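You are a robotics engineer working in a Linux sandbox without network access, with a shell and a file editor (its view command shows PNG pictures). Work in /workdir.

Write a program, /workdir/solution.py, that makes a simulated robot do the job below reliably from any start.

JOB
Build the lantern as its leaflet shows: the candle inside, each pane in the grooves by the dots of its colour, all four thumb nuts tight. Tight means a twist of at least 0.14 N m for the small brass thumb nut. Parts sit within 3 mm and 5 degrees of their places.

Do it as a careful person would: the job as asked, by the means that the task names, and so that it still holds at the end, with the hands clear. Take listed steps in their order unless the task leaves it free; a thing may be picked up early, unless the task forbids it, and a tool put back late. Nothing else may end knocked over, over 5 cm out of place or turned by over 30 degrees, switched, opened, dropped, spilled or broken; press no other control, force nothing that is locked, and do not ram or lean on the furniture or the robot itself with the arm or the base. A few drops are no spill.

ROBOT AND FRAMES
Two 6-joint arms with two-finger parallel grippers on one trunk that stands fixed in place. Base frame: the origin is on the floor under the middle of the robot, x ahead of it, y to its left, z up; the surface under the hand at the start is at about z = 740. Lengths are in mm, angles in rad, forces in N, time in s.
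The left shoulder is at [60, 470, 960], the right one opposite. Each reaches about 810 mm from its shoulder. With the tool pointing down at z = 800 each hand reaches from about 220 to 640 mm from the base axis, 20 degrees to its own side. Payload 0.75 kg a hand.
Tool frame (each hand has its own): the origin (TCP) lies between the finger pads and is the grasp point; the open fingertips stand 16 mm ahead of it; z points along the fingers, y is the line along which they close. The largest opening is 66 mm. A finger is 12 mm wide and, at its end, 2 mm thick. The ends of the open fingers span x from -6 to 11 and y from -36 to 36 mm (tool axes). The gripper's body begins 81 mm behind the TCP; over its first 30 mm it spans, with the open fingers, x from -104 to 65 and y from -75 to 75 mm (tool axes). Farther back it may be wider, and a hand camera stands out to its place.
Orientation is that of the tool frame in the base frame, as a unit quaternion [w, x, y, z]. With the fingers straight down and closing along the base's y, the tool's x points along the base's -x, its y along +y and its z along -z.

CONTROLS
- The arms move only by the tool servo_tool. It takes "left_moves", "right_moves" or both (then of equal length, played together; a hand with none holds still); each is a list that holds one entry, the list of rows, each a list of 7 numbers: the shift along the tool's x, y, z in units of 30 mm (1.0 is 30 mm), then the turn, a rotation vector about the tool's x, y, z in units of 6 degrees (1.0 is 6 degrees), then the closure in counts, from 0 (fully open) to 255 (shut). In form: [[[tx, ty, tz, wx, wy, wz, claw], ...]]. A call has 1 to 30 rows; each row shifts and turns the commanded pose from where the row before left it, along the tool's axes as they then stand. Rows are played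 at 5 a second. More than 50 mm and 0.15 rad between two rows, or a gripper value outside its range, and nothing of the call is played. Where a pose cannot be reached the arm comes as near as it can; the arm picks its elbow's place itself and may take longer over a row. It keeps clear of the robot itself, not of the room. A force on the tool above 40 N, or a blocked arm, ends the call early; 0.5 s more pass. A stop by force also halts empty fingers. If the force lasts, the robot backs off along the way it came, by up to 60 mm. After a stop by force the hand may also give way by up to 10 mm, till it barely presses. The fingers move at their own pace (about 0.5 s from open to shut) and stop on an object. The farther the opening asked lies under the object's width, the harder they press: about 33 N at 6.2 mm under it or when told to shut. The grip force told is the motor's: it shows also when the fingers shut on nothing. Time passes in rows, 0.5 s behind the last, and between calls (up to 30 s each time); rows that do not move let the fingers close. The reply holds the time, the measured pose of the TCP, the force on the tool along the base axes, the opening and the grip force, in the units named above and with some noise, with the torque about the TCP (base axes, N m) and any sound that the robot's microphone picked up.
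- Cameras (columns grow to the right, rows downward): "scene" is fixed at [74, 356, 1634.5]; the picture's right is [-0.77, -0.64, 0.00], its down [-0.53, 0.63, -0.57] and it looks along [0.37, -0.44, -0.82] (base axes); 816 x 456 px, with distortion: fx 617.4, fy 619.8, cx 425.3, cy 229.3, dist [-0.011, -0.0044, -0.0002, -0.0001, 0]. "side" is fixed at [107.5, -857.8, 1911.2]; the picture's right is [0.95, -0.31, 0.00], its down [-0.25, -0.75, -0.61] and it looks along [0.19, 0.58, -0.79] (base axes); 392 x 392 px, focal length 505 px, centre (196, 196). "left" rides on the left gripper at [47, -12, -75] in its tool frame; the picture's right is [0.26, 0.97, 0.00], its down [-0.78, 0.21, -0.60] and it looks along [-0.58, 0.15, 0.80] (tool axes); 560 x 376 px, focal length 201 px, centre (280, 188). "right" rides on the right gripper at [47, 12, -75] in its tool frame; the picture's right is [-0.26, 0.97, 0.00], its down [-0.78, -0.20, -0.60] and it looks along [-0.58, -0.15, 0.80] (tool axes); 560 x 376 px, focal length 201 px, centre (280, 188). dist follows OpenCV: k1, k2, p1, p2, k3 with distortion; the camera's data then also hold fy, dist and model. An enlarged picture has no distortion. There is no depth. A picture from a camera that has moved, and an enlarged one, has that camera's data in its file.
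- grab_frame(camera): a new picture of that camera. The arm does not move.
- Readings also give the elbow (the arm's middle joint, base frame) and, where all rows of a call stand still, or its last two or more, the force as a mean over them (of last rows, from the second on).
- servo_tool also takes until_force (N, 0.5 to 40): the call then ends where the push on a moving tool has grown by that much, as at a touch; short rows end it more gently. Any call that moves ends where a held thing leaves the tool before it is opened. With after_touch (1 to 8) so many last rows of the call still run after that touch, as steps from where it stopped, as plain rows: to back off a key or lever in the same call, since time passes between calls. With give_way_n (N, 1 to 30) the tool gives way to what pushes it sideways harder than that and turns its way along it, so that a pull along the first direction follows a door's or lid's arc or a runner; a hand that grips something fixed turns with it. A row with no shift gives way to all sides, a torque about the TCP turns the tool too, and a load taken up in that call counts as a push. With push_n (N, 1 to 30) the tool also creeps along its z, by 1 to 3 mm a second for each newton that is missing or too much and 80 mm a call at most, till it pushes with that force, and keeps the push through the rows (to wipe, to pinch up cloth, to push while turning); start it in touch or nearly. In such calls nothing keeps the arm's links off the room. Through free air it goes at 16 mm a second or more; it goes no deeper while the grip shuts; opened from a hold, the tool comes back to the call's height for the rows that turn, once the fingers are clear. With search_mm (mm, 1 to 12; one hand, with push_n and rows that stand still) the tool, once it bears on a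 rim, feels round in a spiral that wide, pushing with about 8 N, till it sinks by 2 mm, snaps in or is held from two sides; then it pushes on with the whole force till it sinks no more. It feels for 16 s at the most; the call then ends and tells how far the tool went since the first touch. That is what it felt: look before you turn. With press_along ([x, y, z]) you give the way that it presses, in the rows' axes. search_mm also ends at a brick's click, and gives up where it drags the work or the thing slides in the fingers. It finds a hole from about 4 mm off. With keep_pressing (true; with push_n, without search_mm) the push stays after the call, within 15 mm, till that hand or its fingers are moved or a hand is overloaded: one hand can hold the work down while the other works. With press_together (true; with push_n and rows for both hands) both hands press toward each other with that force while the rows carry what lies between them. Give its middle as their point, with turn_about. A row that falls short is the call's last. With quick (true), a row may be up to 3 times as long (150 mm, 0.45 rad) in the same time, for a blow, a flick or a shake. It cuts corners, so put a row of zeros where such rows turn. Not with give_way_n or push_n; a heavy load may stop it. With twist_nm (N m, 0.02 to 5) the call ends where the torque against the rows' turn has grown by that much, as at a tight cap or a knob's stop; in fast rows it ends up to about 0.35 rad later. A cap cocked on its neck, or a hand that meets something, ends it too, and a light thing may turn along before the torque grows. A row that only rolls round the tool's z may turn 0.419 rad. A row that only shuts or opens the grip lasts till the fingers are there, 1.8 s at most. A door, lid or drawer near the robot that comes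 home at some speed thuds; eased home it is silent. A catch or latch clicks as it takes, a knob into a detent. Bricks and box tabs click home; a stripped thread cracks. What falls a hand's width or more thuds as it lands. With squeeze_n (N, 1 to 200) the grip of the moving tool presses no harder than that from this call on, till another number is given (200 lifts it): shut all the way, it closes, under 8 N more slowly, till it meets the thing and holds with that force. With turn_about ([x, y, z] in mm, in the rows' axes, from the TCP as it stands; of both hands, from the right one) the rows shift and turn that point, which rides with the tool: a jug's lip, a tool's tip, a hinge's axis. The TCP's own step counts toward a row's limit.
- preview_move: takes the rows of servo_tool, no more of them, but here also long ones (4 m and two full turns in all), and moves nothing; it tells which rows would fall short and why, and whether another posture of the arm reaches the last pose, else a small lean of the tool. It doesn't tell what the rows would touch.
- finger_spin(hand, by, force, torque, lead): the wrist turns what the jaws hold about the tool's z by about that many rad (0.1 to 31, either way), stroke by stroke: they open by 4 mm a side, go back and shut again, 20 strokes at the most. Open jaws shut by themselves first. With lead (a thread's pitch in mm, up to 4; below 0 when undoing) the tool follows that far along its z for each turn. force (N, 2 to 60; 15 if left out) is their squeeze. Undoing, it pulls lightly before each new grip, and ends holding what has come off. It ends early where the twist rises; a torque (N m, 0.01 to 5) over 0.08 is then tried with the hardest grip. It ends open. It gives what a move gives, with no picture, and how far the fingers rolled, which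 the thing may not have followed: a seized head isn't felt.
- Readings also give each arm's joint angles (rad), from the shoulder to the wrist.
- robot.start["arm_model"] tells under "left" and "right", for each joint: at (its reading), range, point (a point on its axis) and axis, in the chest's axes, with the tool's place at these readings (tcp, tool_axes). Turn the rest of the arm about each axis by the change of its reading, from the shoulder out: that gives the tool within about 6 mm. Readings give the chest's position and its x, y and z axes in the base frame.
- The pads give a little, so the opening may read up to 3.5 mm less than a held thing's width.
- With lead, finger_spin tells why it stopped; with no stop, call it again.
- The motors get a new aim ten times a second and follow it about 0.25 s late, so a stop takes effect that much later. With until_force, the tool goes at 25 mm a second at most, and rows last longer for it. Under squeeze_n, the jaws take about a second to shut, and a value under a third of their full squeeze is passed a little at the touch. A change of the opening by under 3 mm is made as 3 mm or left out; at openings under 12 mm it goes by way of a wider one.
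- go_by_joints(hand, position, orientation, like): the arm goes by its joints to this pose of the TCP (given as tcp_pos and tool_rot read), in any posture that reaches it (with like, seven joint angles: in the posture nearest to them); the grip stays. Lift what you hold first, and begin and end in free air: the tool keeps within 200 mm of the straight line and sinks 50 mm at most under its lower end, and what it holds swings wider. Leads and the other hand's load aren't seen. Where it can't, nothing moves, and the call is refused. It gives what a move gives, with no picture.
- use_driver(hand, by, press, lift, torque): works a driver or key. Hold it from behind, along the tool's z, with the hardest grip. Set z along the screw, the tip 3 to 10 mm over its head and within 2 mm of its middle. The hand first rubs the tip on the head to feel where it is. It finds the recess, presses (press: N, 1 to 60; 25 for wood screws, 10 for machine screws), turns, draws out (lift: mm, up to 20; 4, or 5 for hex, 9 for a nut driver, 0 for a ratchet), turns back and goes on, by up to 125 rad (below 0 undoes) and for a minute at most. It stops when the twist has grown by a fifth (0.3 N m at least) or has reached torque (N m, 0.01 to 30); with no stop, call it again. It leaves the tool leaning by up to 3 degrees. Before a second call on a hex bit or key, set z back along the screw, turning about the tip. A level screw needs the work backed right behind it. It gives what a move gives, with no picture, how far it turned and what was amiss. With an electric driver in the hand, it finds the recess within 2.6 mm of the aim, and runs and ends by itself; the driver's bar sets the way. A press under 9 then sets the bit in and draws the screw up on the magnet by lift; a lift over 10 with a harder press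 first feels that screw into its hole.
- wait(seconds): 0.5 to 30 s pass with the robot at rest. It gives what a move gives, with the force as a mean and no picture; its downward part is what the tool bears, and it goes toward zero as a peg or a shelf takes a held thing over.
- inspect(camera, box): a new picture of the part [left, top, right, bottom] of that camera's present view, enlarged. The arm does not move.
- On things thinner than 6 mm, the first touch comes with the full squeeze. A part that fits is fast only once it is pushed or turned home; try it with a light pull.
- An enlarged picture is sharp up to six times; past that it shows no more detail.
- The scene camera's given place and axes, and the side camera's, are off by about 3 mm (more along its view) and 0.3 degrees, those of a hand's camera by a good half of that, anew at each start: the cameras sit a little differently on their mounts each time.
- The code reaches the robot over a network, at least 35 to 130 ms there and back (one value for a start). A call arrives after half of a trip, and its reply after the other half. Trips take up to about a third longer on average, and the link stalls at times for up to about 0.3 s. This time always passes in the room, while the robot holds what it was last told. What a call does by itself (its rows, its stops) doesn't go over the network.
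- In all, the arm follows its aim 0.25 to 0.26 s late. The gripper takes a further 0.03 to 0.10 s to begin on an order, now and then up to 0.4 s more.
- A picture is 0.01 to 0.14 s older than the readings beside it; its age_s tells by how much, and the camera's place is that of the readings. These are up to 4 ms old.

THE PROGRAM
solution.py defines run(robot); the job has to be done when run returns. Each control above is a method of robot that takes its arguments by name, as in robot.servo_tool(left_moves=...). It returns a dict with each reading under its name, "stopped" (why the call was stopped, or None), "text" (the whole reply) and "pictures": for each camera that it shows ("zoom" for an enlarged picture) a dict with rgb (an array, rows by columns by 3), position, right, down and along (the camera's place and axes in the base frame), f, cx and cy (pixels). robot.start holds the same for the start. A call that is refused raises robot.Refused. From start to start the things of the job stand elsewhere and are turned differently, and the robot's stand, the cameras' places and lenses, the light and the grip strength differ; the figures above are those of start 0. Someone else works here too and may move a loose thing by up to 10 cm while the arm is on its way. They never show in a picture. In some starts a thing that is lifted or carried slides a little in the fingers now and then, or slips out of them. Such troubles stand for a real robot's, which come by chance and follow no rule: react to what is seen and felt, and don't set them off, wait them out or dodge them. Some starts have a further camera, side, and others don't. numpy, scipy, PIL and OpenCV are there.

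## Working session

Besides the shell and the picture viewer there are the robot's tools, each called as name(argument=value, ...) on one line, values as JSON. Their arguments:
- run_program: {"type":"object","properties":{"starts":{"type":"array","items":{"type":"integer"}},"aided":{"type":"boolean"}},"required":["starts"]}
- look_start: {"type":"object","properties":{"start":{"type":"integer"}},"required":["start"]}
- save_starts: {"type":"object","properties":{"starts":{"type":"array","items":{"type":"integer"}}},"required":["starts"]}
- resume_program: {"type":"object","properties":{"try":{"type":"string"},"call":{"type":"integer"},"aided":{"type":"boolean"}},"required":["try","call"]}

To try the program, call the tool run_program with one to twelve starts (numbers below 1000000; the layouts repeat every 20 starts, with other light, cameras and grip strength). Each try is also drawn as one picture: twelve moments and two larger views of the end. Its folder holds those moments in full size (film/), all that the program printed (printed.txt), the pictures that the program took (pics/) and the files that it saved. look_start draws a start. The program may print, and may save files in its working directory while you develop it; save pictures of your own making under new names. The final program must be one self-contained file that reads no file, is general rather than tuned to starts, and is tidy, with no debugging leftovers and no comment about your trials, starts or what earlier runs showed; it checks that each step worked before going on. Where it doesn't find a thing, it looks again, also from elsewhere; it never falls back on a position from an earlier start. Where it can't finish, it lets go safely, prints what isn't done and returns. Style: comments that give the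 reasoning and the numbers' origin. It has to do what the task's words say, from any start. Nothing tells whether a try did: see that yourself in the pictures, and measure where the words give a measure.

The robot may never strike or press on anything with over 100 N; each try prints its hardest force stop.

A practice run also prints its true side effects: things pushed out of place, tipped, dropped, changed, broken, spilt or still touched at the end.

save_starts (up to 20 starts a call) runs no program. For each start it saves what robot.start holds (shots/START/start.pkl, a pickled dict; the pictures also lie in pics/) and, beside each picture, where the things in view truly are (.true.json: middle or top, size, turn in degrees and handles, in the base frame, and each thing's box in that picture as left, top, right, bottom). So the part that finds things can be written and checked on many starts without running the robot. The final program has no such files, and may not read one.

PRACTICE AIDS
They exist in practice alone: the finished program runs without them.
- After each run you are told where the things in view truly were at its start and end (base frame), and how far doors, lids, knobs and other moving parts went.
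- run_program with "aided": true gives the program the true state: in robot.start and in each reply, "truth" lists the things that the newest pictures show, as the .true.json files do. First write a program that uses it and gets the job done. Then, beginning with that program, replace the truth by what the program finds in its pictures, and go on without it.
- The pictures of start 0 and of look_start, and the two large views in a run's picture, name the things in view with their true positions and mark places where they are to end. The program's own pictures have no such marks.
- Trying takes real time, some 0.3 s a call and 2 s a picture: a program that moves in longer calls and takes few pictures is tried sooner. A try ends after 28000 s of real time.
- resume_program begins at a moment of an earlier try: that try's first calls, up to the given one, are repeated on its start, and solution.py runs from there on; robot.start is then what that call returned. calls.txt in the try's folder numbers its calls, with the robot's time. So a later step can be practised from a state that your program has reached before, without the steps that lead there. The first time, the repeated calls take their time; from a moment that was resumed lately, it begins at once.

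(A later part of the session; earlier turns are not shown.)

```bash
cd /workdir && cat src/p6_plan.py
```

```text
# ----------------------------------------------------------------------------
# Planning: grips, free spots, and where the lantern is built
# ----------------------------------------------------------------------------

FINGER_ROOM = 7.0       # beside a part, for each open finger
TILTS = (0.2, -0.2, 0.4, -0.4, 0.6, -0.6)
# The nuts are turned, and all parts are set in, with the fingers straight down. With a post
# held over a rod the wrist is 210 mm above the shoulder, which leaves this much reach.
WORK_REACH = 556.0
PARTING = 85.0          # how far the left hand draws back after a hand-over, to be clear of the right one
BASE_RIM = four_ways(np.linspace((66, -66, -17), (66, 66, -17), 18))


def backed(tool, distance):
    return tool @ frame(-UP * distance)


def hover_distance(kind):
    """How far back from its grip the fingertips clear a part by 20 mm."""
    top = max(solid.points[:, 2].max() for solid in kind.solids)
    return top - kind.hold[0] - kind.hold[1] + 16 + 20


def holds(kind, tilts, at=None):
    """Ways to hold a part, as the tool's poses in its frame.

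    The tool tilts only about the line on which the fingers close, so the pads stay upright.
    at is another point to grip: how far off the middle, the way the fingers point, and how high.
    """
    lead, height = at or (0, kind.hold[0])
    tools = [backed(frame((lead * np.sign(tilt), 0, height), tool_axes(0, tilt)), kind.hold[1]) for tilt in tilts]
    # A tilted fingertip comes down on its corner.
    return [raised(tool, max(TABLE + 2.2 - kind.level - lowest(fingers_at(tool, 0)), 0)) for tool in tools]


def grips(arm, kind, pose, ways, obstacles, bend=1):
    """The tool's poses for clear grips on a standing part, held in one of the given ways; the easiest first."""
    hover, tight = hover_distance(kind), []
    headings = yaw_of(pose) + np.arange(0, 6.2, kind.period if kind.holder else np.pi / 8)
    for way in ways:
        found = []
        for heading in headings:
            tool = upright(*pose[:3, 3], heading) @ way
            q = arm.angles_for(tool, bend, 594)
            if q is not None and bend * q[4] > 0.4 and is_smooth([q, arm.angles_for(backed(tool, hover), bend, 602)]):
                found.append((0.3 * abs(q[5]) + abs(q[3]), tool))
        for _, tool in sorted(found, key=lambda option: option[0]):
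            gap = clearance([part for back in (0, hover / 2, hover)
                             for part in gripper_at(backed(tool, back), kind.width + 2 * FINGER_ROOM)], obstacles)
            if gap > 9:
                yield tool
            elif gap > 3.5:
                tight.append((gap, tool))
    for _, tool in sorted(tight, key=lambda option: -option[0]):
        yield tool


def can_grip(*arguments):
    return next(grips(*arguments), None) is not None


def towed(pose, rod, step):
    """The base after one of its rods is pulled a short way.

    It swings in behind the rod like a trailer; its friction acts about 75 mm from its middle.
    """
    lever = pose[:3, :3] @ rod
    yaw = yaw_of(pose) + (lever[0] * step[1] - lever[1] * step[0]) / (lever @ lever + 75 ** 2)
    return upright(*(pose[:3, 3] + lever + step - about_z(yaw) @ rod), yaw)


class Planner(Bench):
    table = None

    def find_table(self):
        """The leaflet stands square on the table, so the rectangle round the things is table, but for its ends."""
        square = self.all_of(LEAFLET)[0].pose
        points = np.vstack([apply(inverse(square) @ pose, solid.points)
                            for solid, pose in self.obstacles(self.all_of(LEAFLET))])
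        return [(Solid(corners(points.min(axis=0) + (0, 20, -99), points.max(axis=0) - (0, 20, 0))), square)]

    def farthest_rod(self, pose):
        return norm((apply(pose, RODS) - self.right.shoulder)[:, :2]).max()

    def small_things(self):
        return [thing for thing in self.things if thing.kind in (NUT, CANDLE) and not thing.fitted]

    def tows_from(self, start, stuck, steps=None):
        """Pulls that end on a good stand, or after so many steps of 10 mm: [(cost, rod, the base's poses)].

        On a good stand the right hand reaches all rods, and there is room for
        the gripper's rail at the small parts that are stuck in narrow places.
        Short pulls are best, and such as keep on the table, clear of the roof and the holders.
        """
        def good(pose):
            return (self.farthest_rod(pose) < WORK_REACH - 8
                    and all(norm(apply(pose, BASE_RIM) - thing.place).min() > 90 for thing in stuck))

        movable = [thing for thing in self.small_things() if thing not in stuck]
        fixed, plans = self.obstacles([self.base, *movable]) + [(TRUNK[0], np.eye(4))], []
        ways = bearing(self.right.shoulder - start[:3, 3]) + np.radians(np.arange(-80, 61, 10))
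        for rod, way, curve in itertools.product(RODS, ways, [0] if steps else [0, -0.05, 0.05]):
            if unit(start[:3, :3] @ rod) @ about_z(way)[:, 0] < 0.3:
                continue
            poses = [start]
            while len(poses) <= (steps or 27) and (len(poses) < 3 or not good(poses[-1])):
                poses.append(towed(poses[-1], rod, 10 * about_z(way + curve * len(poses))[:, 0]))
            if steps or good(poses[-1]):
                rim = np.vstack([apply(pose, BASE_RIM) for pose in poses[2:]])
                gap, overhang = distances(rim, fixed).min(), distances(rim, self.table).max()
                in_way = sum(norm(rim - thing.place).min() < 32 for thing in movable)
                cost = 10 * len(poses) + 25 * in_way + 10 * max(22 - gap, 0) + 8 * max(overhang, 0)
                # With a corner 45 mm over the edge, the base's weight still bears the push on that rod.
                plans += [(cost + 200 * abs(curve), rod, poses)] * int(gap > 3 and overhang < 45)
        return sorted(plans, key=lambda plan: plan[0])

    def tow_grip(self, rod, poses):
        """The right tool's poses for a pull, or None. The rod is held low, so that the base doesn't tip."""
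        height, ahead = BASE.hold
        points = [apply(pose, rod + UP * height) for pose in poses]
        obstacles, options = self.obstacles([self.base]), []
        for tilt, swerve in itertools.product((0.45, 0.55, 0.7), np.arange(-6, 7) * 0.2):
            axes = tool_axes(bearing(points[0] - points[-1]) + swerve, tilt)
            tools = [backed(frame(point, axes), ahead) for point in points]
            # The arm gives about 6 mm under the pull, so it is sent that much farther.
            tools.append(frame(6 * unit(points[-1] - points[-2])) @ tools[-1])
            stops = [(backed(tools[0], 45), poses[0]), *zip(tools[::3], poses[::3]),
                     (tools[-1], poses[-1]), (backed(tools[-1], 45), poses[-1])]
            if is_smooth([self.right.angles_for(tool, 1) for tool, _ in stops]):
                gap = min(clearance([(solid, tool) for solid in PALM], obstacles + solids_at(BASE, pose))
                          for tool, pose in stops)
                options += [(min(gap, 18) - 5 * abs(swerve), tools)] * int(gap > 5)
        return max(options, key=lambda option: option[0], default=(0, None))[1]

    def plan_tow(self, stuck):
        """One pull, or two where no single one is roomy: [(rod, the base's poses)]; empty if there is no way."""
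        def best(plans, count):
            return list(itertools.islice((plan for plan in plans[:40] if self.tow_grip(*plan[1:])), count))

        plans = [(cost, [pull]) for cost, *pull in best(self.tows_from(self.base.pose, stuck), 1)]
        if not plans or plans[0][0] > 450:
            for _, rod, poses in best(self.tows_from(self.base.pose, stuck, steps=5), 10):
                plans += [(cost + 120, [(rod, poses), pull])
                          for cost, *pull in best(self.tows_from(poses[-1], stuck), 1)]
        return min(plans, key=lambda plan: plan[0], default=(0, []))[1]

    def carries(self, thing):
        """The arms and holds with which a small part can be taken as things stand now."""
        return [(arm, way) for way in holds(thing.kind, (0, *TILTS)) for arm in (self.right, self.left)
                if can_grip(arm, thing.kind, thing.pose, [way], self.obstacles([thing]))]

    def takers(self, kind):
        """Arms and holds from the handiest on: only with the first can a part be set into the lantern."""
        return (self.right, holds(kind, [0])), (self.right, holds(kind, TILTS)), (self.left, holds(kind, (0, *TILTS)))

    def obstacles_by_then(self, thing, stand, spare):
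        """What will stand round a small part when its turn comes, with the base on the given stand; None means now.

        The lantern walks a little under the work, so its size may be taken with some mm to spare.
        """
        if stand is None:
            return self.obstacles([thing])
        if thing.kind is CANDLE:
            return self.obstacles([thing, self.base]) + solids_at(BASE, stand)
        gone = [other for other in self.things if other is thing or other.kind not in (NUT, LEAFLET)]
        return self.obstacles(gone) + [(block(66 + spare, 66 + spare, -22, 142), stand)]

    def handiness(self, thing, stand=None, spare=0):
        """How many of the takers will fail at a small part."""
        obstacles = self.obstacles_by_then(thing, stand, spare)
        works = (can_grip(arm, thing.kind, thing.pose, ways, obstacles) for arm, ways in self.takers(thing.kind))
        return next((k for k, does in enumerate(works) if does), 3)

    def free_spots(self, kind, obstacles):
        """Spots on the table with room for a part; roomy ones near the right arm and off the edge first."""
        radius = norm(kind.shape[:, :2]).max()
        grid = np.array([(x, y, TABLE + 5) for x in range(220, 620, 16) for y in range(-620, 300, 16)])
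        room = distances(grid, obstacles) - radius
        inside = -distances(grid * FLAT + UP * (TABLE - 50), self.table) - radius
        usable = (room > 14) & (inside > 4)
        cost = norm(grid - self.right.shoulder) - 6 * np.minimum(room, 40) - 8 * np.minimum(inside, 25)
        return [upright(x, y, TABLE if kind.holder else kind.level) for x, y, _ in grid[usable][np.argsort(cost[usable])]]

    def plan_ferry(self, thing, stand=None, keep_free=(), takers=3, spares=(0,)):
        """How to carry a small part to a free spot: (arm, hold, spot), or None.

        The spot is the handiest that one carry gets it to, for the first so many takers, with the first spare that can be had.
        """
        kind, now, carries = thing.kind, self.obstacles([thing]), self.carries(thing)
        for spare in spares:
            later = self.obstacles_by_then(thing, stand, spare)
            spots = self.free_spots(kind, [*now, *keep_free, *later])
            for (taker, ways), spot in itertools.product(self.takers(kind)[:takers], spots):
                if can_grip(taker, kind, spot, ways, later):
                    for carrier, way in carries:
                        if can_grip(carrier, kind, spot, [way], now):
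                            return carrier, way, spot
        return None

    def plan_hand_over(self, pane):
        """Where the left hand holds a pane out: (the left tool, the right tool's hover and grip in the pane's frame).

        It is over the table, as low and as upright as is clear, and well inside the reach of both.
        """
        # The camera's end of the right gripper is the shorter, so that one faces the left gripper.
        # Where that slants up, the right one comes in along the pane's edge, or leans away as well.
        facing, left = np.sign(inverse(pane.held)[0, 2]), gripper_at(inverse(pane.held), pane.kind.width)
        for lean, shift in ((0, 0), (0, 20), (0.1, 40), (0.22, 40)):
            grip = frame((10 * facing, 0, pane.kind.hold[0]), tool_axes((1 - facing) * np.pi / 2, -lean))
            hover = frame((shift * facing, 0, 0)) @ backed(grip, hover_distance(pane.kind))
            if min(clearance(gripper_at(tool, 17), left) for tool in (grip, hover, raised(hover, 40))) > 11:
                break
        options = []
        for x, y, z in itertools.product(range(280, 480, 30), range(-100, 130, 40), (890, 940, 1000)):
            if distances(np.array([x, y, TABLE - 50]), self.table) > -45:
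                continue
            outward = bearing((x, y) - self.right.shoulder[:2])
            for tilt, spin in itertools.product((0, 0.25, 0.5), np.arange(-2.6, 2.7, 0.37)):
                taker = frame((x, y, z), tool_axes(outward, tilt) @ about_z(spin))
                giver = taker @ inverse(grip) @ inverse(pane.held)
                q = self.left.angles_for(giver, -1, 575)
                if (q is not None and q[4] < -0.5 and is_smooth([q, self.left.angles_for(backed(giver, PARTING + 10), -1)])
                        and is_smooth([self.right.angles_for(tool, 1, 585) for tool in (taker, giver @ pane.held @ hover)])):
                    options.append((z + 100 * tilt + 30 * abs(q[3]), giver, taker))
        obstacles = self.obstacles()
        for _, giver, taker in sorted(options, key=lambda option: option[0]):
            parts = [part for tool in (giver, backed(giver, PARTING), taker) for part in gripper_at(tool, 17)]
            parts += solids_at(pane.kind, giver @ pane.held)
            if lowest(parts) > TABLE + 25 and clearance(parts, obstacles) > 22:
                return giver, hover, grip
        raise Trouble("there is no room to hand a pane over")
```

```bash
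cd /workdir && cat src/p7_hands.py
```

```text
# ----------------------------------------------------------------------------
# Handling: taking, carrying, handing over and setting in
# ----------------------------------------------------------------------------

# The pads fix a part sideways; along them it may shift and swing.
PLAY_IN_HAND = np.array([2.5, 0.4, 2.5, 0.012, 0.05, 0.012])
# Every part has a lead-in of 1.3 mm or more, so these aims leave no gap between them.
SIDE_AIMS = 1.2 * np.array([(0, 0, 0), (0, 1, 0), (0, -1, 0), (1, 0, 0), (-1, 0, 0), (0, 0, 0)])
WRIST_TURN = 2.85       # to either side, just inside the last joint's range
WRIST_FRICTION = 0.025  # N m, as read while that joint turns freely


def centred(held, kind):
    """A pose in the tool's frame, with the part in the middle between the pads and square to them."""
    grip = apply(held, UP * kind.hold[0])
    face = held[:3, np.argmax(abs(held[1, :2]))]
    square = turn(np.cross(face * np.sign(face[1]), (0, 1, 0)) * (kind is not ROOF))    # its knob is round
    return frame(grip * (1, 0, 1), square) @ frame(-grip) @ held


def is_gripped(arm, kind):
    """The pads give by up to 3.5 mm, and by about 1 mm on a pane."""
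    return max(kind.width - 4, 0.8) < arm.width < kind.width + 2


class Hands(Planner):
    # --- looking ---

    def note_base(self, pose):
        """The base has been seen at this pose; what is fitted to it goes along."""
        before, self.base.pose = self.base.pose, upright(*pose[:2, 3], BASE_TOP, yaw_of(pose))
        for thing in self.things:
            if thing.fitted:
                thing.pose = self.base.pose @ inverse(before) @ thing.pose

    def look_at_base(self, arm):
        """Measure the base anew. Returns its pose just as this camera sees it, the arm's errors included."""
        view = arm.look(apply(self.base.pose, RODS * 1.4), 1.15)
        pose, count = fit_dots_near(view, self.base.pose, BASE_DOTS)
        if count < 18:
            raise Trouble("the base's dots don't show")
        self.note_base(pose)
        return pose

    def look_at_roof(self, arm):
        """The same by the dots of the fitted roof, which hides the base from above."""
        view = arm.look(apply(self.roof.pose, RODS * 1.1), 1.15)
        pose, count = fit_dots_near(view, self.roof.pose, ROOF_DOTS)
        if count < 10:
            raise Trouble("the roof's dots don't show")
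        base = pose @ inverse(self.roof.pose) @ self.base.pose
        self.note_base(base)
        return base

    def visit_base(self, arm):
        """Measure the base from over a corner, where two rows of its dots show even with the panes in."""
        heading = 0.45 + wrapped(yaw_of(self.base.pose) + np.pi / 4 - 0.45, np.pi / 2)
        self.lookout(arm, self.base.place + UP * 40, 1050, heading, back=150)
        if not self.roof.fitted:
            self.look_at_base(arm)
            return
        # The roof has a millimetre of play on the rods, so the two are measured apart.
        roof = self.look_at_roof(arm) @ inverse(self.base.pose) @ self.roof.pose
        self.look_at_base(arm)
        self.roof.pose = upright(*roof[:2, 3], ROOF_TOP, yaw_of(roof))
        if abs(roof[2, 3] - ROOF_TOP) > 2.5:
            raise Trouble("the roof doesn't lie on the posts")

    def search_base(self, arm):
        """Look from above for a base that isn't where it was; a fitted roof stands in for it."""
        top = self.roof if self.roof.fitted else self.base
        self.lookout(arm, top.place)
        guess = spot(top.kind, arm.look(), top.place, 150)[0][1]
        view = arm.look(apply(guess, RODS * 1.4), 1.4)
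        if top is self.base:
            guess = settle_on_rows(view, spot(BASE, view, guess[:3, 3], 20)[0][1])
        yaw = yaw_of(top.pose) + wrapped(yaw_of(guess) - yaw_of(top.pose), top.kind.period)
        pose, count = fit_dots_near(view, upright(*guess[:2, 3], top.place[2], yaw), top.kind.dots)
        if count < 0.2 * len(top.kind.dots):
            raise Trouble("the base isn't to be seen")
        self.note_base(pose @ inverse(top.pose) @ self.base.pose)

    def look_at_load(self, arm):
        """Measure how the part sits in the fingers."""
        thing, kind = arm.thing, arm.thing.kind
        if not is_gripped(arm, kind):
            raise Trouble(f"the {kind.name} has slipped out of the {arm.side} hand")
        # A tilted hand's camera may look down the axis of a round part, and then can't tell how deep it sits.
        if not kind.period and thing.held[2, 2] > -0.99:
            return
        view = arm.look(apply(arm.pose @ thing.held, kind.shape), 1.85 if kind is NUT else 1.25)
        guess = view.tool @ centred(thing.held, kind)
        if kind.dots is not None:
            pose, count = fit_dots(view, guess, kind.dots)
            if count >= 10:
                thing.held = inverse(view.tool) @ pose
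                return
        # The outline of a squat, round part says too little of its lean.
        play = PLAY_IN_HAND * ([1, 1, 1, 1, 1, 1] if kind.period else [1, 1, 1, 0.02, 0.02, 0])
        # While the outline fits badly, the search is widened along the pads, and then a tall part is
        # tried swung about them. A nut would have dropped out by then. A wider search must fit clearly better.
        searches = [(slack, 0, 0.8) for slack in (1, 2.5, 5)[:1 if kind is NUT else 3]]
        searches += [(2, swing, 0.68) for swing in (0.3, -0.3, 0.6, -0.6, 0.9, -0.9) if kind.holder]
        best, best_share, pads = None, 0.42, backed(view.tool, -kind.hold[1])
        for slack, swing, good_enough in searches:
            if best_share < good_enough:
                swung = nudged(pads, (0, 0, 0, 0, swing, 0)) @ inverse(pads) @ guess
                pose, share = fit_outline(view, swung, kind, play * (slack, 1, slack, 1, slack, 1), pads)
                if share > best_share + 0.05:
                    best, best_share = pose, share
        if best is None:
            raise Trouble(f"the {kind.name} doesn't show in the {arm.side} hand")
        thing.held = inverse(view.tool) @ best

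    def look_at_offer(self, pane, grip):
        """Measure with the right hand's camera where the left hand holds a pane."""
        guess = self.left.pose @ pane.held
        view = self.right.look(apply(guess, pane.kind.shape), 1.3)
        pane.pose, share = fit_outline(view, guess, pane.kind, (2, 2, 1, 0.008, 0.008, 0.015),
                                       guess @ grip, gripper_at(self.left.pose, self.left.width))
        if share < 0.4:
            raise Trouble(f"the right hand doesn't see the {pane.kind.name} held out to it")

    def shows_in_place(self, arm, thing):
        """Whether a part just set in stands there. The outline tells for a dark post, else the colour of the top."""
        kind = thing.kind
        view = arm.look(apply(thing.pose, kind.shape), 1.2)
        if kind is POST:
            return fit_outline(view, thing.pose, kind, (0.7, 0.7, 2.5, 0, 0, 0), others=self.obstacles([thing]))[1] > 0.4
        colour, points = kind.cues[0][0], apply(thing.pose, kind.cues[0][1])
        columns, rows = view.project(points[view.sees(points)]).round().astype(int).T
        return cv2.dilate(colour_map(view.rgb, colour), np.ones((9, 9)))[rows, columns].mean() > 0.5

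    # --- taking and putting down ---

    def close_on(self, arm, thing, tool):
        """From a pose behind the grip, go in and shut the fingers."""
        kind = thing.kind
        # The hand lines up first, so that no fingertip comes down on the part.
        in_line = tool @ frame(apply(inverse(tool), arm.pose[:3, 3]) * (1, 0, 1))
        arm.trim(in_line, UP * 16, across=2, height=5, lean_deg=2.5, yaw_deg=4, tries=5)
        arm.move(backed(tool, 2), 70)
        if apply(inverse(tool), arm.pose[:3, 3])[2] < -10:
            self.let_go(arm, kind)
            raise Trouble(f"the {arm.side} hand was held up on its way to the {kind.name}")
        arm.trim(tool, UP * kind.hold[1], across=1.2, height=1.0, lean_deg=1.0, yaw_deg=1.2 if kind.holder else 9)
        arm.set_fingers(0)
        if not is_gripped(arm, kind):
            width = arm.width
            self.let_go(arm, kind)
            raise Trouble(f"the fingers shut to {width:.0f} mm on the {kind.name}")
        if not kind.period:     # a round part takes its turn from the tool
            thing.pose = upright(*thing.place, bearing(tool[:3, 1]) - np.pi / 2)
        thing.held = centred(inverse(arm.pose) @ thing.pose, kind)
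        arm.thing = thing

    def let_go(self, arm, kind, back=None):
        arm.thing = None
        arm.set_fingers(max(kind.width, arm.width) + 2 * FINGER_ROOM)
        self.rise(arm, back or hover_distance(kind), arm.pose[:3, 2])

    def rise(self, arm, distance, against=-UP):
        """Draw straight back; inwards or less far where the arm is too short for that."""
        paths = (arm.column(arm.pose, -share * distance * against, np.sign(arm.q[4]), 18) for share in (1, 0.8, 0.6))
        path = next(filter(None, paths), None)
        arm.follow(path and path + path[-1:])
        if not arm.aim_known:
            arm.go_by_joints(arm.q)

    def take(self, arm, thing, ways, bend=1):
        """Pick up a standing part with one of the given holds."""
        kind = thing.kind
        self.use(arm)
        arm.set_fingers(kind.width + 2 * FINGER_ROOM)
        for _ in range(3):
            tool = next(grips(arm, kind, thing.pose, ways, self.obstacles([thing]), bend), None)
            if tool is None:
                raise Trouble(f"the {arm.side} hand has no clear grip on the {kind.name}")
            on_part = inverse(thing.pose) @ tool
            self.travel(arm, backed(tool, hover_distance(kind)), bend)
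            if self.look_again(arm, thing) < 3:
                break
        self.close_on(arm, thing, thing.pose @ on_part)
        self.rise(arm, 40)
        self.look_at_load(arm)

    def height_over(self, arm, seated):
        return (arm.pose @ arm.thing.held)[2, 3] - seated[2, 3]

    def stand_on(self, arm, seated):
        """Lower the held part in small steps till the arm stays behind: something bears it then.

        A step is 6 mrad at the shoulder, which makes the push 7 to 20 N. While the motors show less, a
        joint may merely stick, and two more steps are tried. Weak fingers slide down the part instead,
        so the hand goes 6 mm past the seat at most. Tells how high the part stands.
        """
        step = 0.006 * norm((arm.pose[:3, 3] - arm.shoulder)[:2])
        sent = height = self.height_over(arm, seated)
        while height > -6 and height - sent < (1.3 if arm.reply[arm.side + "_ft_force"][2] > 7 else 3.3) * step:
            sent -= step
            arm.move(raised(seated, sent) @ inverse(arm.thing.held), learn=False)
            height = self.height_over(arm, seated)
        arm.relax()
        return height

    def put_down(self, arm, spots):
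        """Stand the held part on the first of the spots that the hand gets to; tells whether there was one."""
        thing, bend, obstacles = arm.thing, np.sign(arm.q[4]), self.obstacles()
        tools = (tool for spot in spots for tool in grips(arm, thing.kind, spot, [inverse(thing.held)], obstacles, bend))
        tool = next(tools, None)
        if tool is None:
            return False
        level = (tool @ thing.held)[2, 3]
        self.travel(arm, raised(tool, 20), bend)
        self.look_at_load(arm)
        pose = tool @ thing.held
        pose = upright(*pose[:2, 3], level, yaw_of(pose))
        arm.move(raised(pose, 2) @ inverse(thing.held), 40)
        self.stand_on(arm, pose)
        thing.pose, thing.held = pose, None
        self.let_go(arm, thing.kind)
        self.look_again(arm, thing)
        return True

    def set_aside(self, arm):
        """Put the held part on the table: back where it stood there, or on a free spot."""
        thing = arm.thing
        spots = self.free_spots(thing.kind, self.obstacles())
        self.use(arm)
        return self.put_down(arm, spots if thing.kind.holder or thing.place[2] > BASE_TOP else [thing.pose, *spots])

    def ferry(self, thing, plan):
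        if plan is None:
            raise Trouble(f"the {thing.kind.name} can't be carried to a free spot")
        arm, way, spot = plan
        self.take(arm, thing, [way])
        # The part sits a little otherwise in the fingers than planned, so the spot gives a little too.
        if not self.put_down(arm, [spot, *(frame(shift) @ spot for radius in (4, 8) for shift in circle(radius, 0, 8))]):
            raise Trouble(f"the {thing.kind.name}'s new spot is out of reach")

    def hand_over(self, pane):
        """The right hand takes a pane by its top edge from the left one, which holds it by a side."""
        left, right, kind = self.left, self.right, pane.kind
        self.use(left)
        for _ in range(3):      # a pane that has swung on the way needs a new plan
            planned, (giver, hover, grip) = pane.held, self.plan_hand_over(pane)
            self.travel(left, giver, -1)
            self.look_at_load(left)
            if norm(turn_vector(inverse(planned) @ pane.held)) < 0.07:
                break
        right.set_fingers(kind.width + 2 * FINGER_ROOM)
        self.travel(right, left.pose @ pane.held @ hover)
        self.look_at_offer(pane, grip)
        self.close_on(right, pane, pane.pose @ grip)
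        self.let_go(left, kind, PARTING)
        self.look_at_load(right)

    # --- the base ---

    def tow(self, rod, poses):
        """Slide the base along the given poses by a rod, unless it isn't at the first of them any more."""
        arm, tools = self.right, self.tow_grip(rod, poses)
        self.visit_base(arm)
        if not tools or norm(self.base.place - poses[0][:3, 3]) > 3:
            return
        arm.set_fingers(BASE.width + 2 * FINGER_ROOM + 6)
        self.travel(arm, backed(tools[0], 45))
        arm.move(tools[0], 60)
        arm.trim(tools[0], across=2, height=3, lean_deg=2, yaw_deg=9)
        arm.set_fingers(0)
        if not is_gripped(arm, BASE):
            raise Trouble("the fingers missed the base's rod")
        arm.follow([arm.angles_for(tool, 1, FULL_STRETCH) for tool in tools[1:] + tools[-1:]], learn=False)
        arm.relax()
        self.note_base(frame((arm.pose - tools[-2])[:3, 3]) @ poses[-1])
        self.let_go(arm, BASE, 45)
        self.search_base(arm)

    # --- setting in ---

    def easiest(self, arm, places, entry):
        """Of poses in the base's frame that are all right for the held part, the one that suits the arm best.

        places has each with a cost of its own, in radians of the wrist's turn.
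        """
        thing, options = arm.thing, []
        for place, cost in places:
            tool = self.base.pose @ place @ inverse(thing.held)
            path = [arm.angles_for(raised(tool, height), 1, FULL_STRETCH) for height in (entry + 10, entry / 2, 0)]
            if is_smooth(path) and abs(path[0][5]) < WRIST_TURN:
                gap = clearance(gripper_at(tool, thing.kind.width + 2 * FINGER_ROOM), self.obstacles())
                options.append((cost + abs(path[0][5]) + 2 * abs(path[0][3]) + max(12 - gap, 0), place))
        if not options:
            raise Trouble(f"the {thing.kind.name}'s place is out of reach")
        return min(options, key=lambda option: option[0])[1]

    def shoulder_step(self, arm, distance):
        """The turn of the shoulder alone that lowers the hand by about a distance."""
        return np.eye(6)[1] * distance / norm((arm.pose[:3, 3] - arm.shoulder)[:2])

    def aim(self, arm, place, entry, locate, looks=4, **tolerances):
        """Hold the part just over its entry, such that the shoulder alone takes it in.

        Joints that aren't moved stay put by their friction, so that last bit
        of the way is exact. Returns the part's seated pose as the camera sees it.
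        """
        thing = arm.thing
        for turn_number in range(looks):
            seated = locate(arm) @ place
            self.look_at_load(arm)
            tip = thing.held[:3, 3]
            q = arm.angles_for(raised(seated, entry) @ inverse(thing.held), 1, FULL_STRETCH + 1)
            if q is None:
                raise Trouble(f"the {thing.kind.name}'s place is out of reach")
            goal, before = arm.pose_at(q - self.shoulder_step(arm, 6)), arm.q
            if norm(goal[:3, 3] - arm.pose[:3, 3]) > 8:
                arm.move(raised(goal, 2), 50)
            if arm.trim(goal, tip, **tolerances) and norm(arm.q - before) < 0.02 + 0.02 * turn_number:
                break
        return seated

    def enter(self, arm, places, entry, locate, floor=0.0, **tolerances):
        """Bring the held part over its place and start it in, no lower than the floor.

        entry is its height where it meets the lead-in; locate measures the base's pose.
        Returns the place that was chosen, and the part's seated pose.
        """
        # A pane first has to pass between the rods, with 3.5 mm to each, so it is lined up over them.
        thing = arm.thing
        top = ROD_TOP - 3 - BASE_TOP if thing.kind in PANES.values() else entry
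        place = self.easiest(arm, places, top)
        self.use(arm)
        self.travel(arm, raised(self.base.pose @ place, top + 15) @ inverse(thing.held))
        if top > entry:
            self.aim(arm, place, top, locate, 1, across=1.2, height=2, lean_deg=1.5, yaw_deg=1.5)
        for shift in SIDE_AIMS:
            seated = self.aim(arm, place @ frame(shift), entry, locate, **tolerances) @ frame(-shift)
            step = self.shoulder_step(arm, self.height_over(arm, seated) - max(entry - 9.5, floor - 2))
            arm.follow([arm.q + step * share for share in (0.1, 0.4, 0.7, 1, 1)], learn=False)
            inside, wrist = max(entry - 5, floor + 1.5), arm.aim[5]
            if thing.kind is NUT:       # turned under that push it slides down the rod's point and takes the thread
                self.height_over(arm, seated)
                arm.roll(min(0.8, 3 - wrist))
            if self.height_over(arm, seated) < inside:
                return place, seated
            self.rise(arm, 14)
            if thing.kind is NUT:
                arm.roll(wrist - arm.aim[5])
        raise Trouble(f"the {thing.kind.name} won't go in")

    def set_in(self, arm, places, entry, locate, **tolerances):
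        """Lower the held part into the lantern till it stands, and let go."""
        thing = arm.thing
        place, seated = self.enter(arm, places, entry, locate, **tolerances)
        home = seated @ inverse(thing.held)
        if entry > 30:
            arm.move(raised(home, 12), 55, learn=False)
            arm.trim(raised(home, 12), across=1.5, height=4, lean_deg=1.2, yaw_deg=1.5, tries=4)
        if self.height_over(arm, seated) > 3:
            arm.move(raised(home, 1), 30, learn=False)
        # The camera sees a held pane almost along its height, and so knows that only within 4 mm.
        height = self.stand_on(arm, seated)
        if height > (6.5 if thing.kind in PANES.values() else 2.2):
            raise Trouble(f"the {thing.kind.name} stands {height:.0f} mm too high")
        thing.pose, thing.held = self.base.pose @ place, None
        thing.fitted = thing.done = True
        self.let_go(arm, thing.kind)
        # The roof is measured on the next visit.
        if thing.kind is not ROOF and not self.shows_in_place(arm, thing):
            self.lose(thing, thing.place)
            raise Trouble(f"the {thing.kind.name} doesn't stand in its place")

    # --- the nuts ---

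    def look_at_nut(self, arm, nut):
        """Measure a nut on its rod; tells whether it is there. The lantern walks a little with each stroke."""
        view = arm.look(apply(nut.pose, NUT.shape), 2.2)
        pose, share = fit_outline(view, nut.pose, NUT, (2, 2, 0.7, 0, 0, 0))
        if share < 0.55:
            pose, share = max((pose, share), fit_outline(view, nut.pose, NUT, (4, 4, 3, 0, 0, 0)), key=lambda fit: fit[1])
        if share > 0.47:
            self.note_base(frame((pose[:3, 3] - nut.place) * FLAT) @ self.base.pose)
            nut.pose[2, 3] = max(pose[2, 3], ROOF_TOP)
        return share > 0.47

    def grip_nut_anew(self, arm, nut):
        """Let go of a nut on its rod, turn the wrist back, and take it again in the middle of the pads."""
        arm.set_fingers(NUT.width + 12)
        arm.roll(-WRIST_TURN - arm.aim[5])
        if not self.look_at_nut(arm, nut):
            raise Trouble("the nut doesn't show on its rod")
        # The fingertips stay 2.5 mm over the roof, so that the knurled rim ends up between the pads.
        goal = frame((*nut.place[:2], ROOF_TOP + 18.5), tool_axes(bearing(arm.pose[:3, 1]) - np.pi / 2))
        if nut.place[2] > ROOF_TOP + NUT_START + 3:
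            nut.fitted = False
            self.close_on(arm, nut, raised(goal, nut.place[2] - ROOF_TOP))
            raise Trouble("the nut hasn't taken its thread")
        if norm(goal[:3, 3] - arm.pose[:3, 3]) > 8:
            arm.move(raised(goal, 2), 50)
        if norm(goal[:3, 3] - arm.pose[:3, 3]) > 2:
            arm.trim(goal, across=0.8, height=1.0, lean_deg=1.5, yaw_deg=9)
        arm.relax(sinking=True)
        arm.set_fingers(0)
        if not is_gripped(arm, NUT):
            raise Trouble("the fingers missed the nut on its rod")

    def twist(self, arm):
        """Turn on for 20 s, so slowly that the pads only just slip on a seated nut; tells the mean torque."""
        readings = []
        for _ in range(8):
            arm.roll(0.075, row=0.0076)
            readings.append(arm.wrist_torque())
        return np.mean(readings[1:]) - WRIST_FRICTION

    def run_down(self, arm, nut):
        """Screw a nut down to the roof in strokes of the wrist.

        The stop is set well under the torque at which the pads slip, as they would roll off the nut.
        """
        stiff = False
        for _ in range(18):
            self.grip_nut_anew(arm, nut)
            if stiff and nut.place[2] < ROOF_TOP + 1.5:
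                if self.twist(arm) > 0.06:
                    return
                self.grip_nut_anew(arm, nut)
            before = arm.q[5]
            stiff = arm.roll(WRIST_TURN - arm.aim[5], twist_nm=0.05)
            if not is_gripped(arm, NUT):
                raise Trouble("the fingers have rolled off the nut")
            nut.pose[2, 3] = max(nut.place[2] - PITCH * (arm.q[5] - before) / (2 * np.pi), ROOF_TOP)
        raise Trouble("a nut doesn't come to its seat")

    def tighten(self, arm, nut):
        """Twist a seated nut with fresh grips till it is tight with a quarter to spare.

        The pads slip at 0.11 to 0.22 N m, by the grip's strength. While they do, the nut goes on settling,
        by about 7 % of that torque in 20 s. Tells the torque that was read, and the tightness that this makes.
        """
        torques = []
        for count in range(1, 15):
            self.grip_nut_anew(arm, nut)
            torques.append(self.twist(arm))
            tightness = np.mean(torques) * (1 + 0.07 * count)
            if tightness > 1.25 * TIGHT:
                break
        return np.mean(torques), tightness
```

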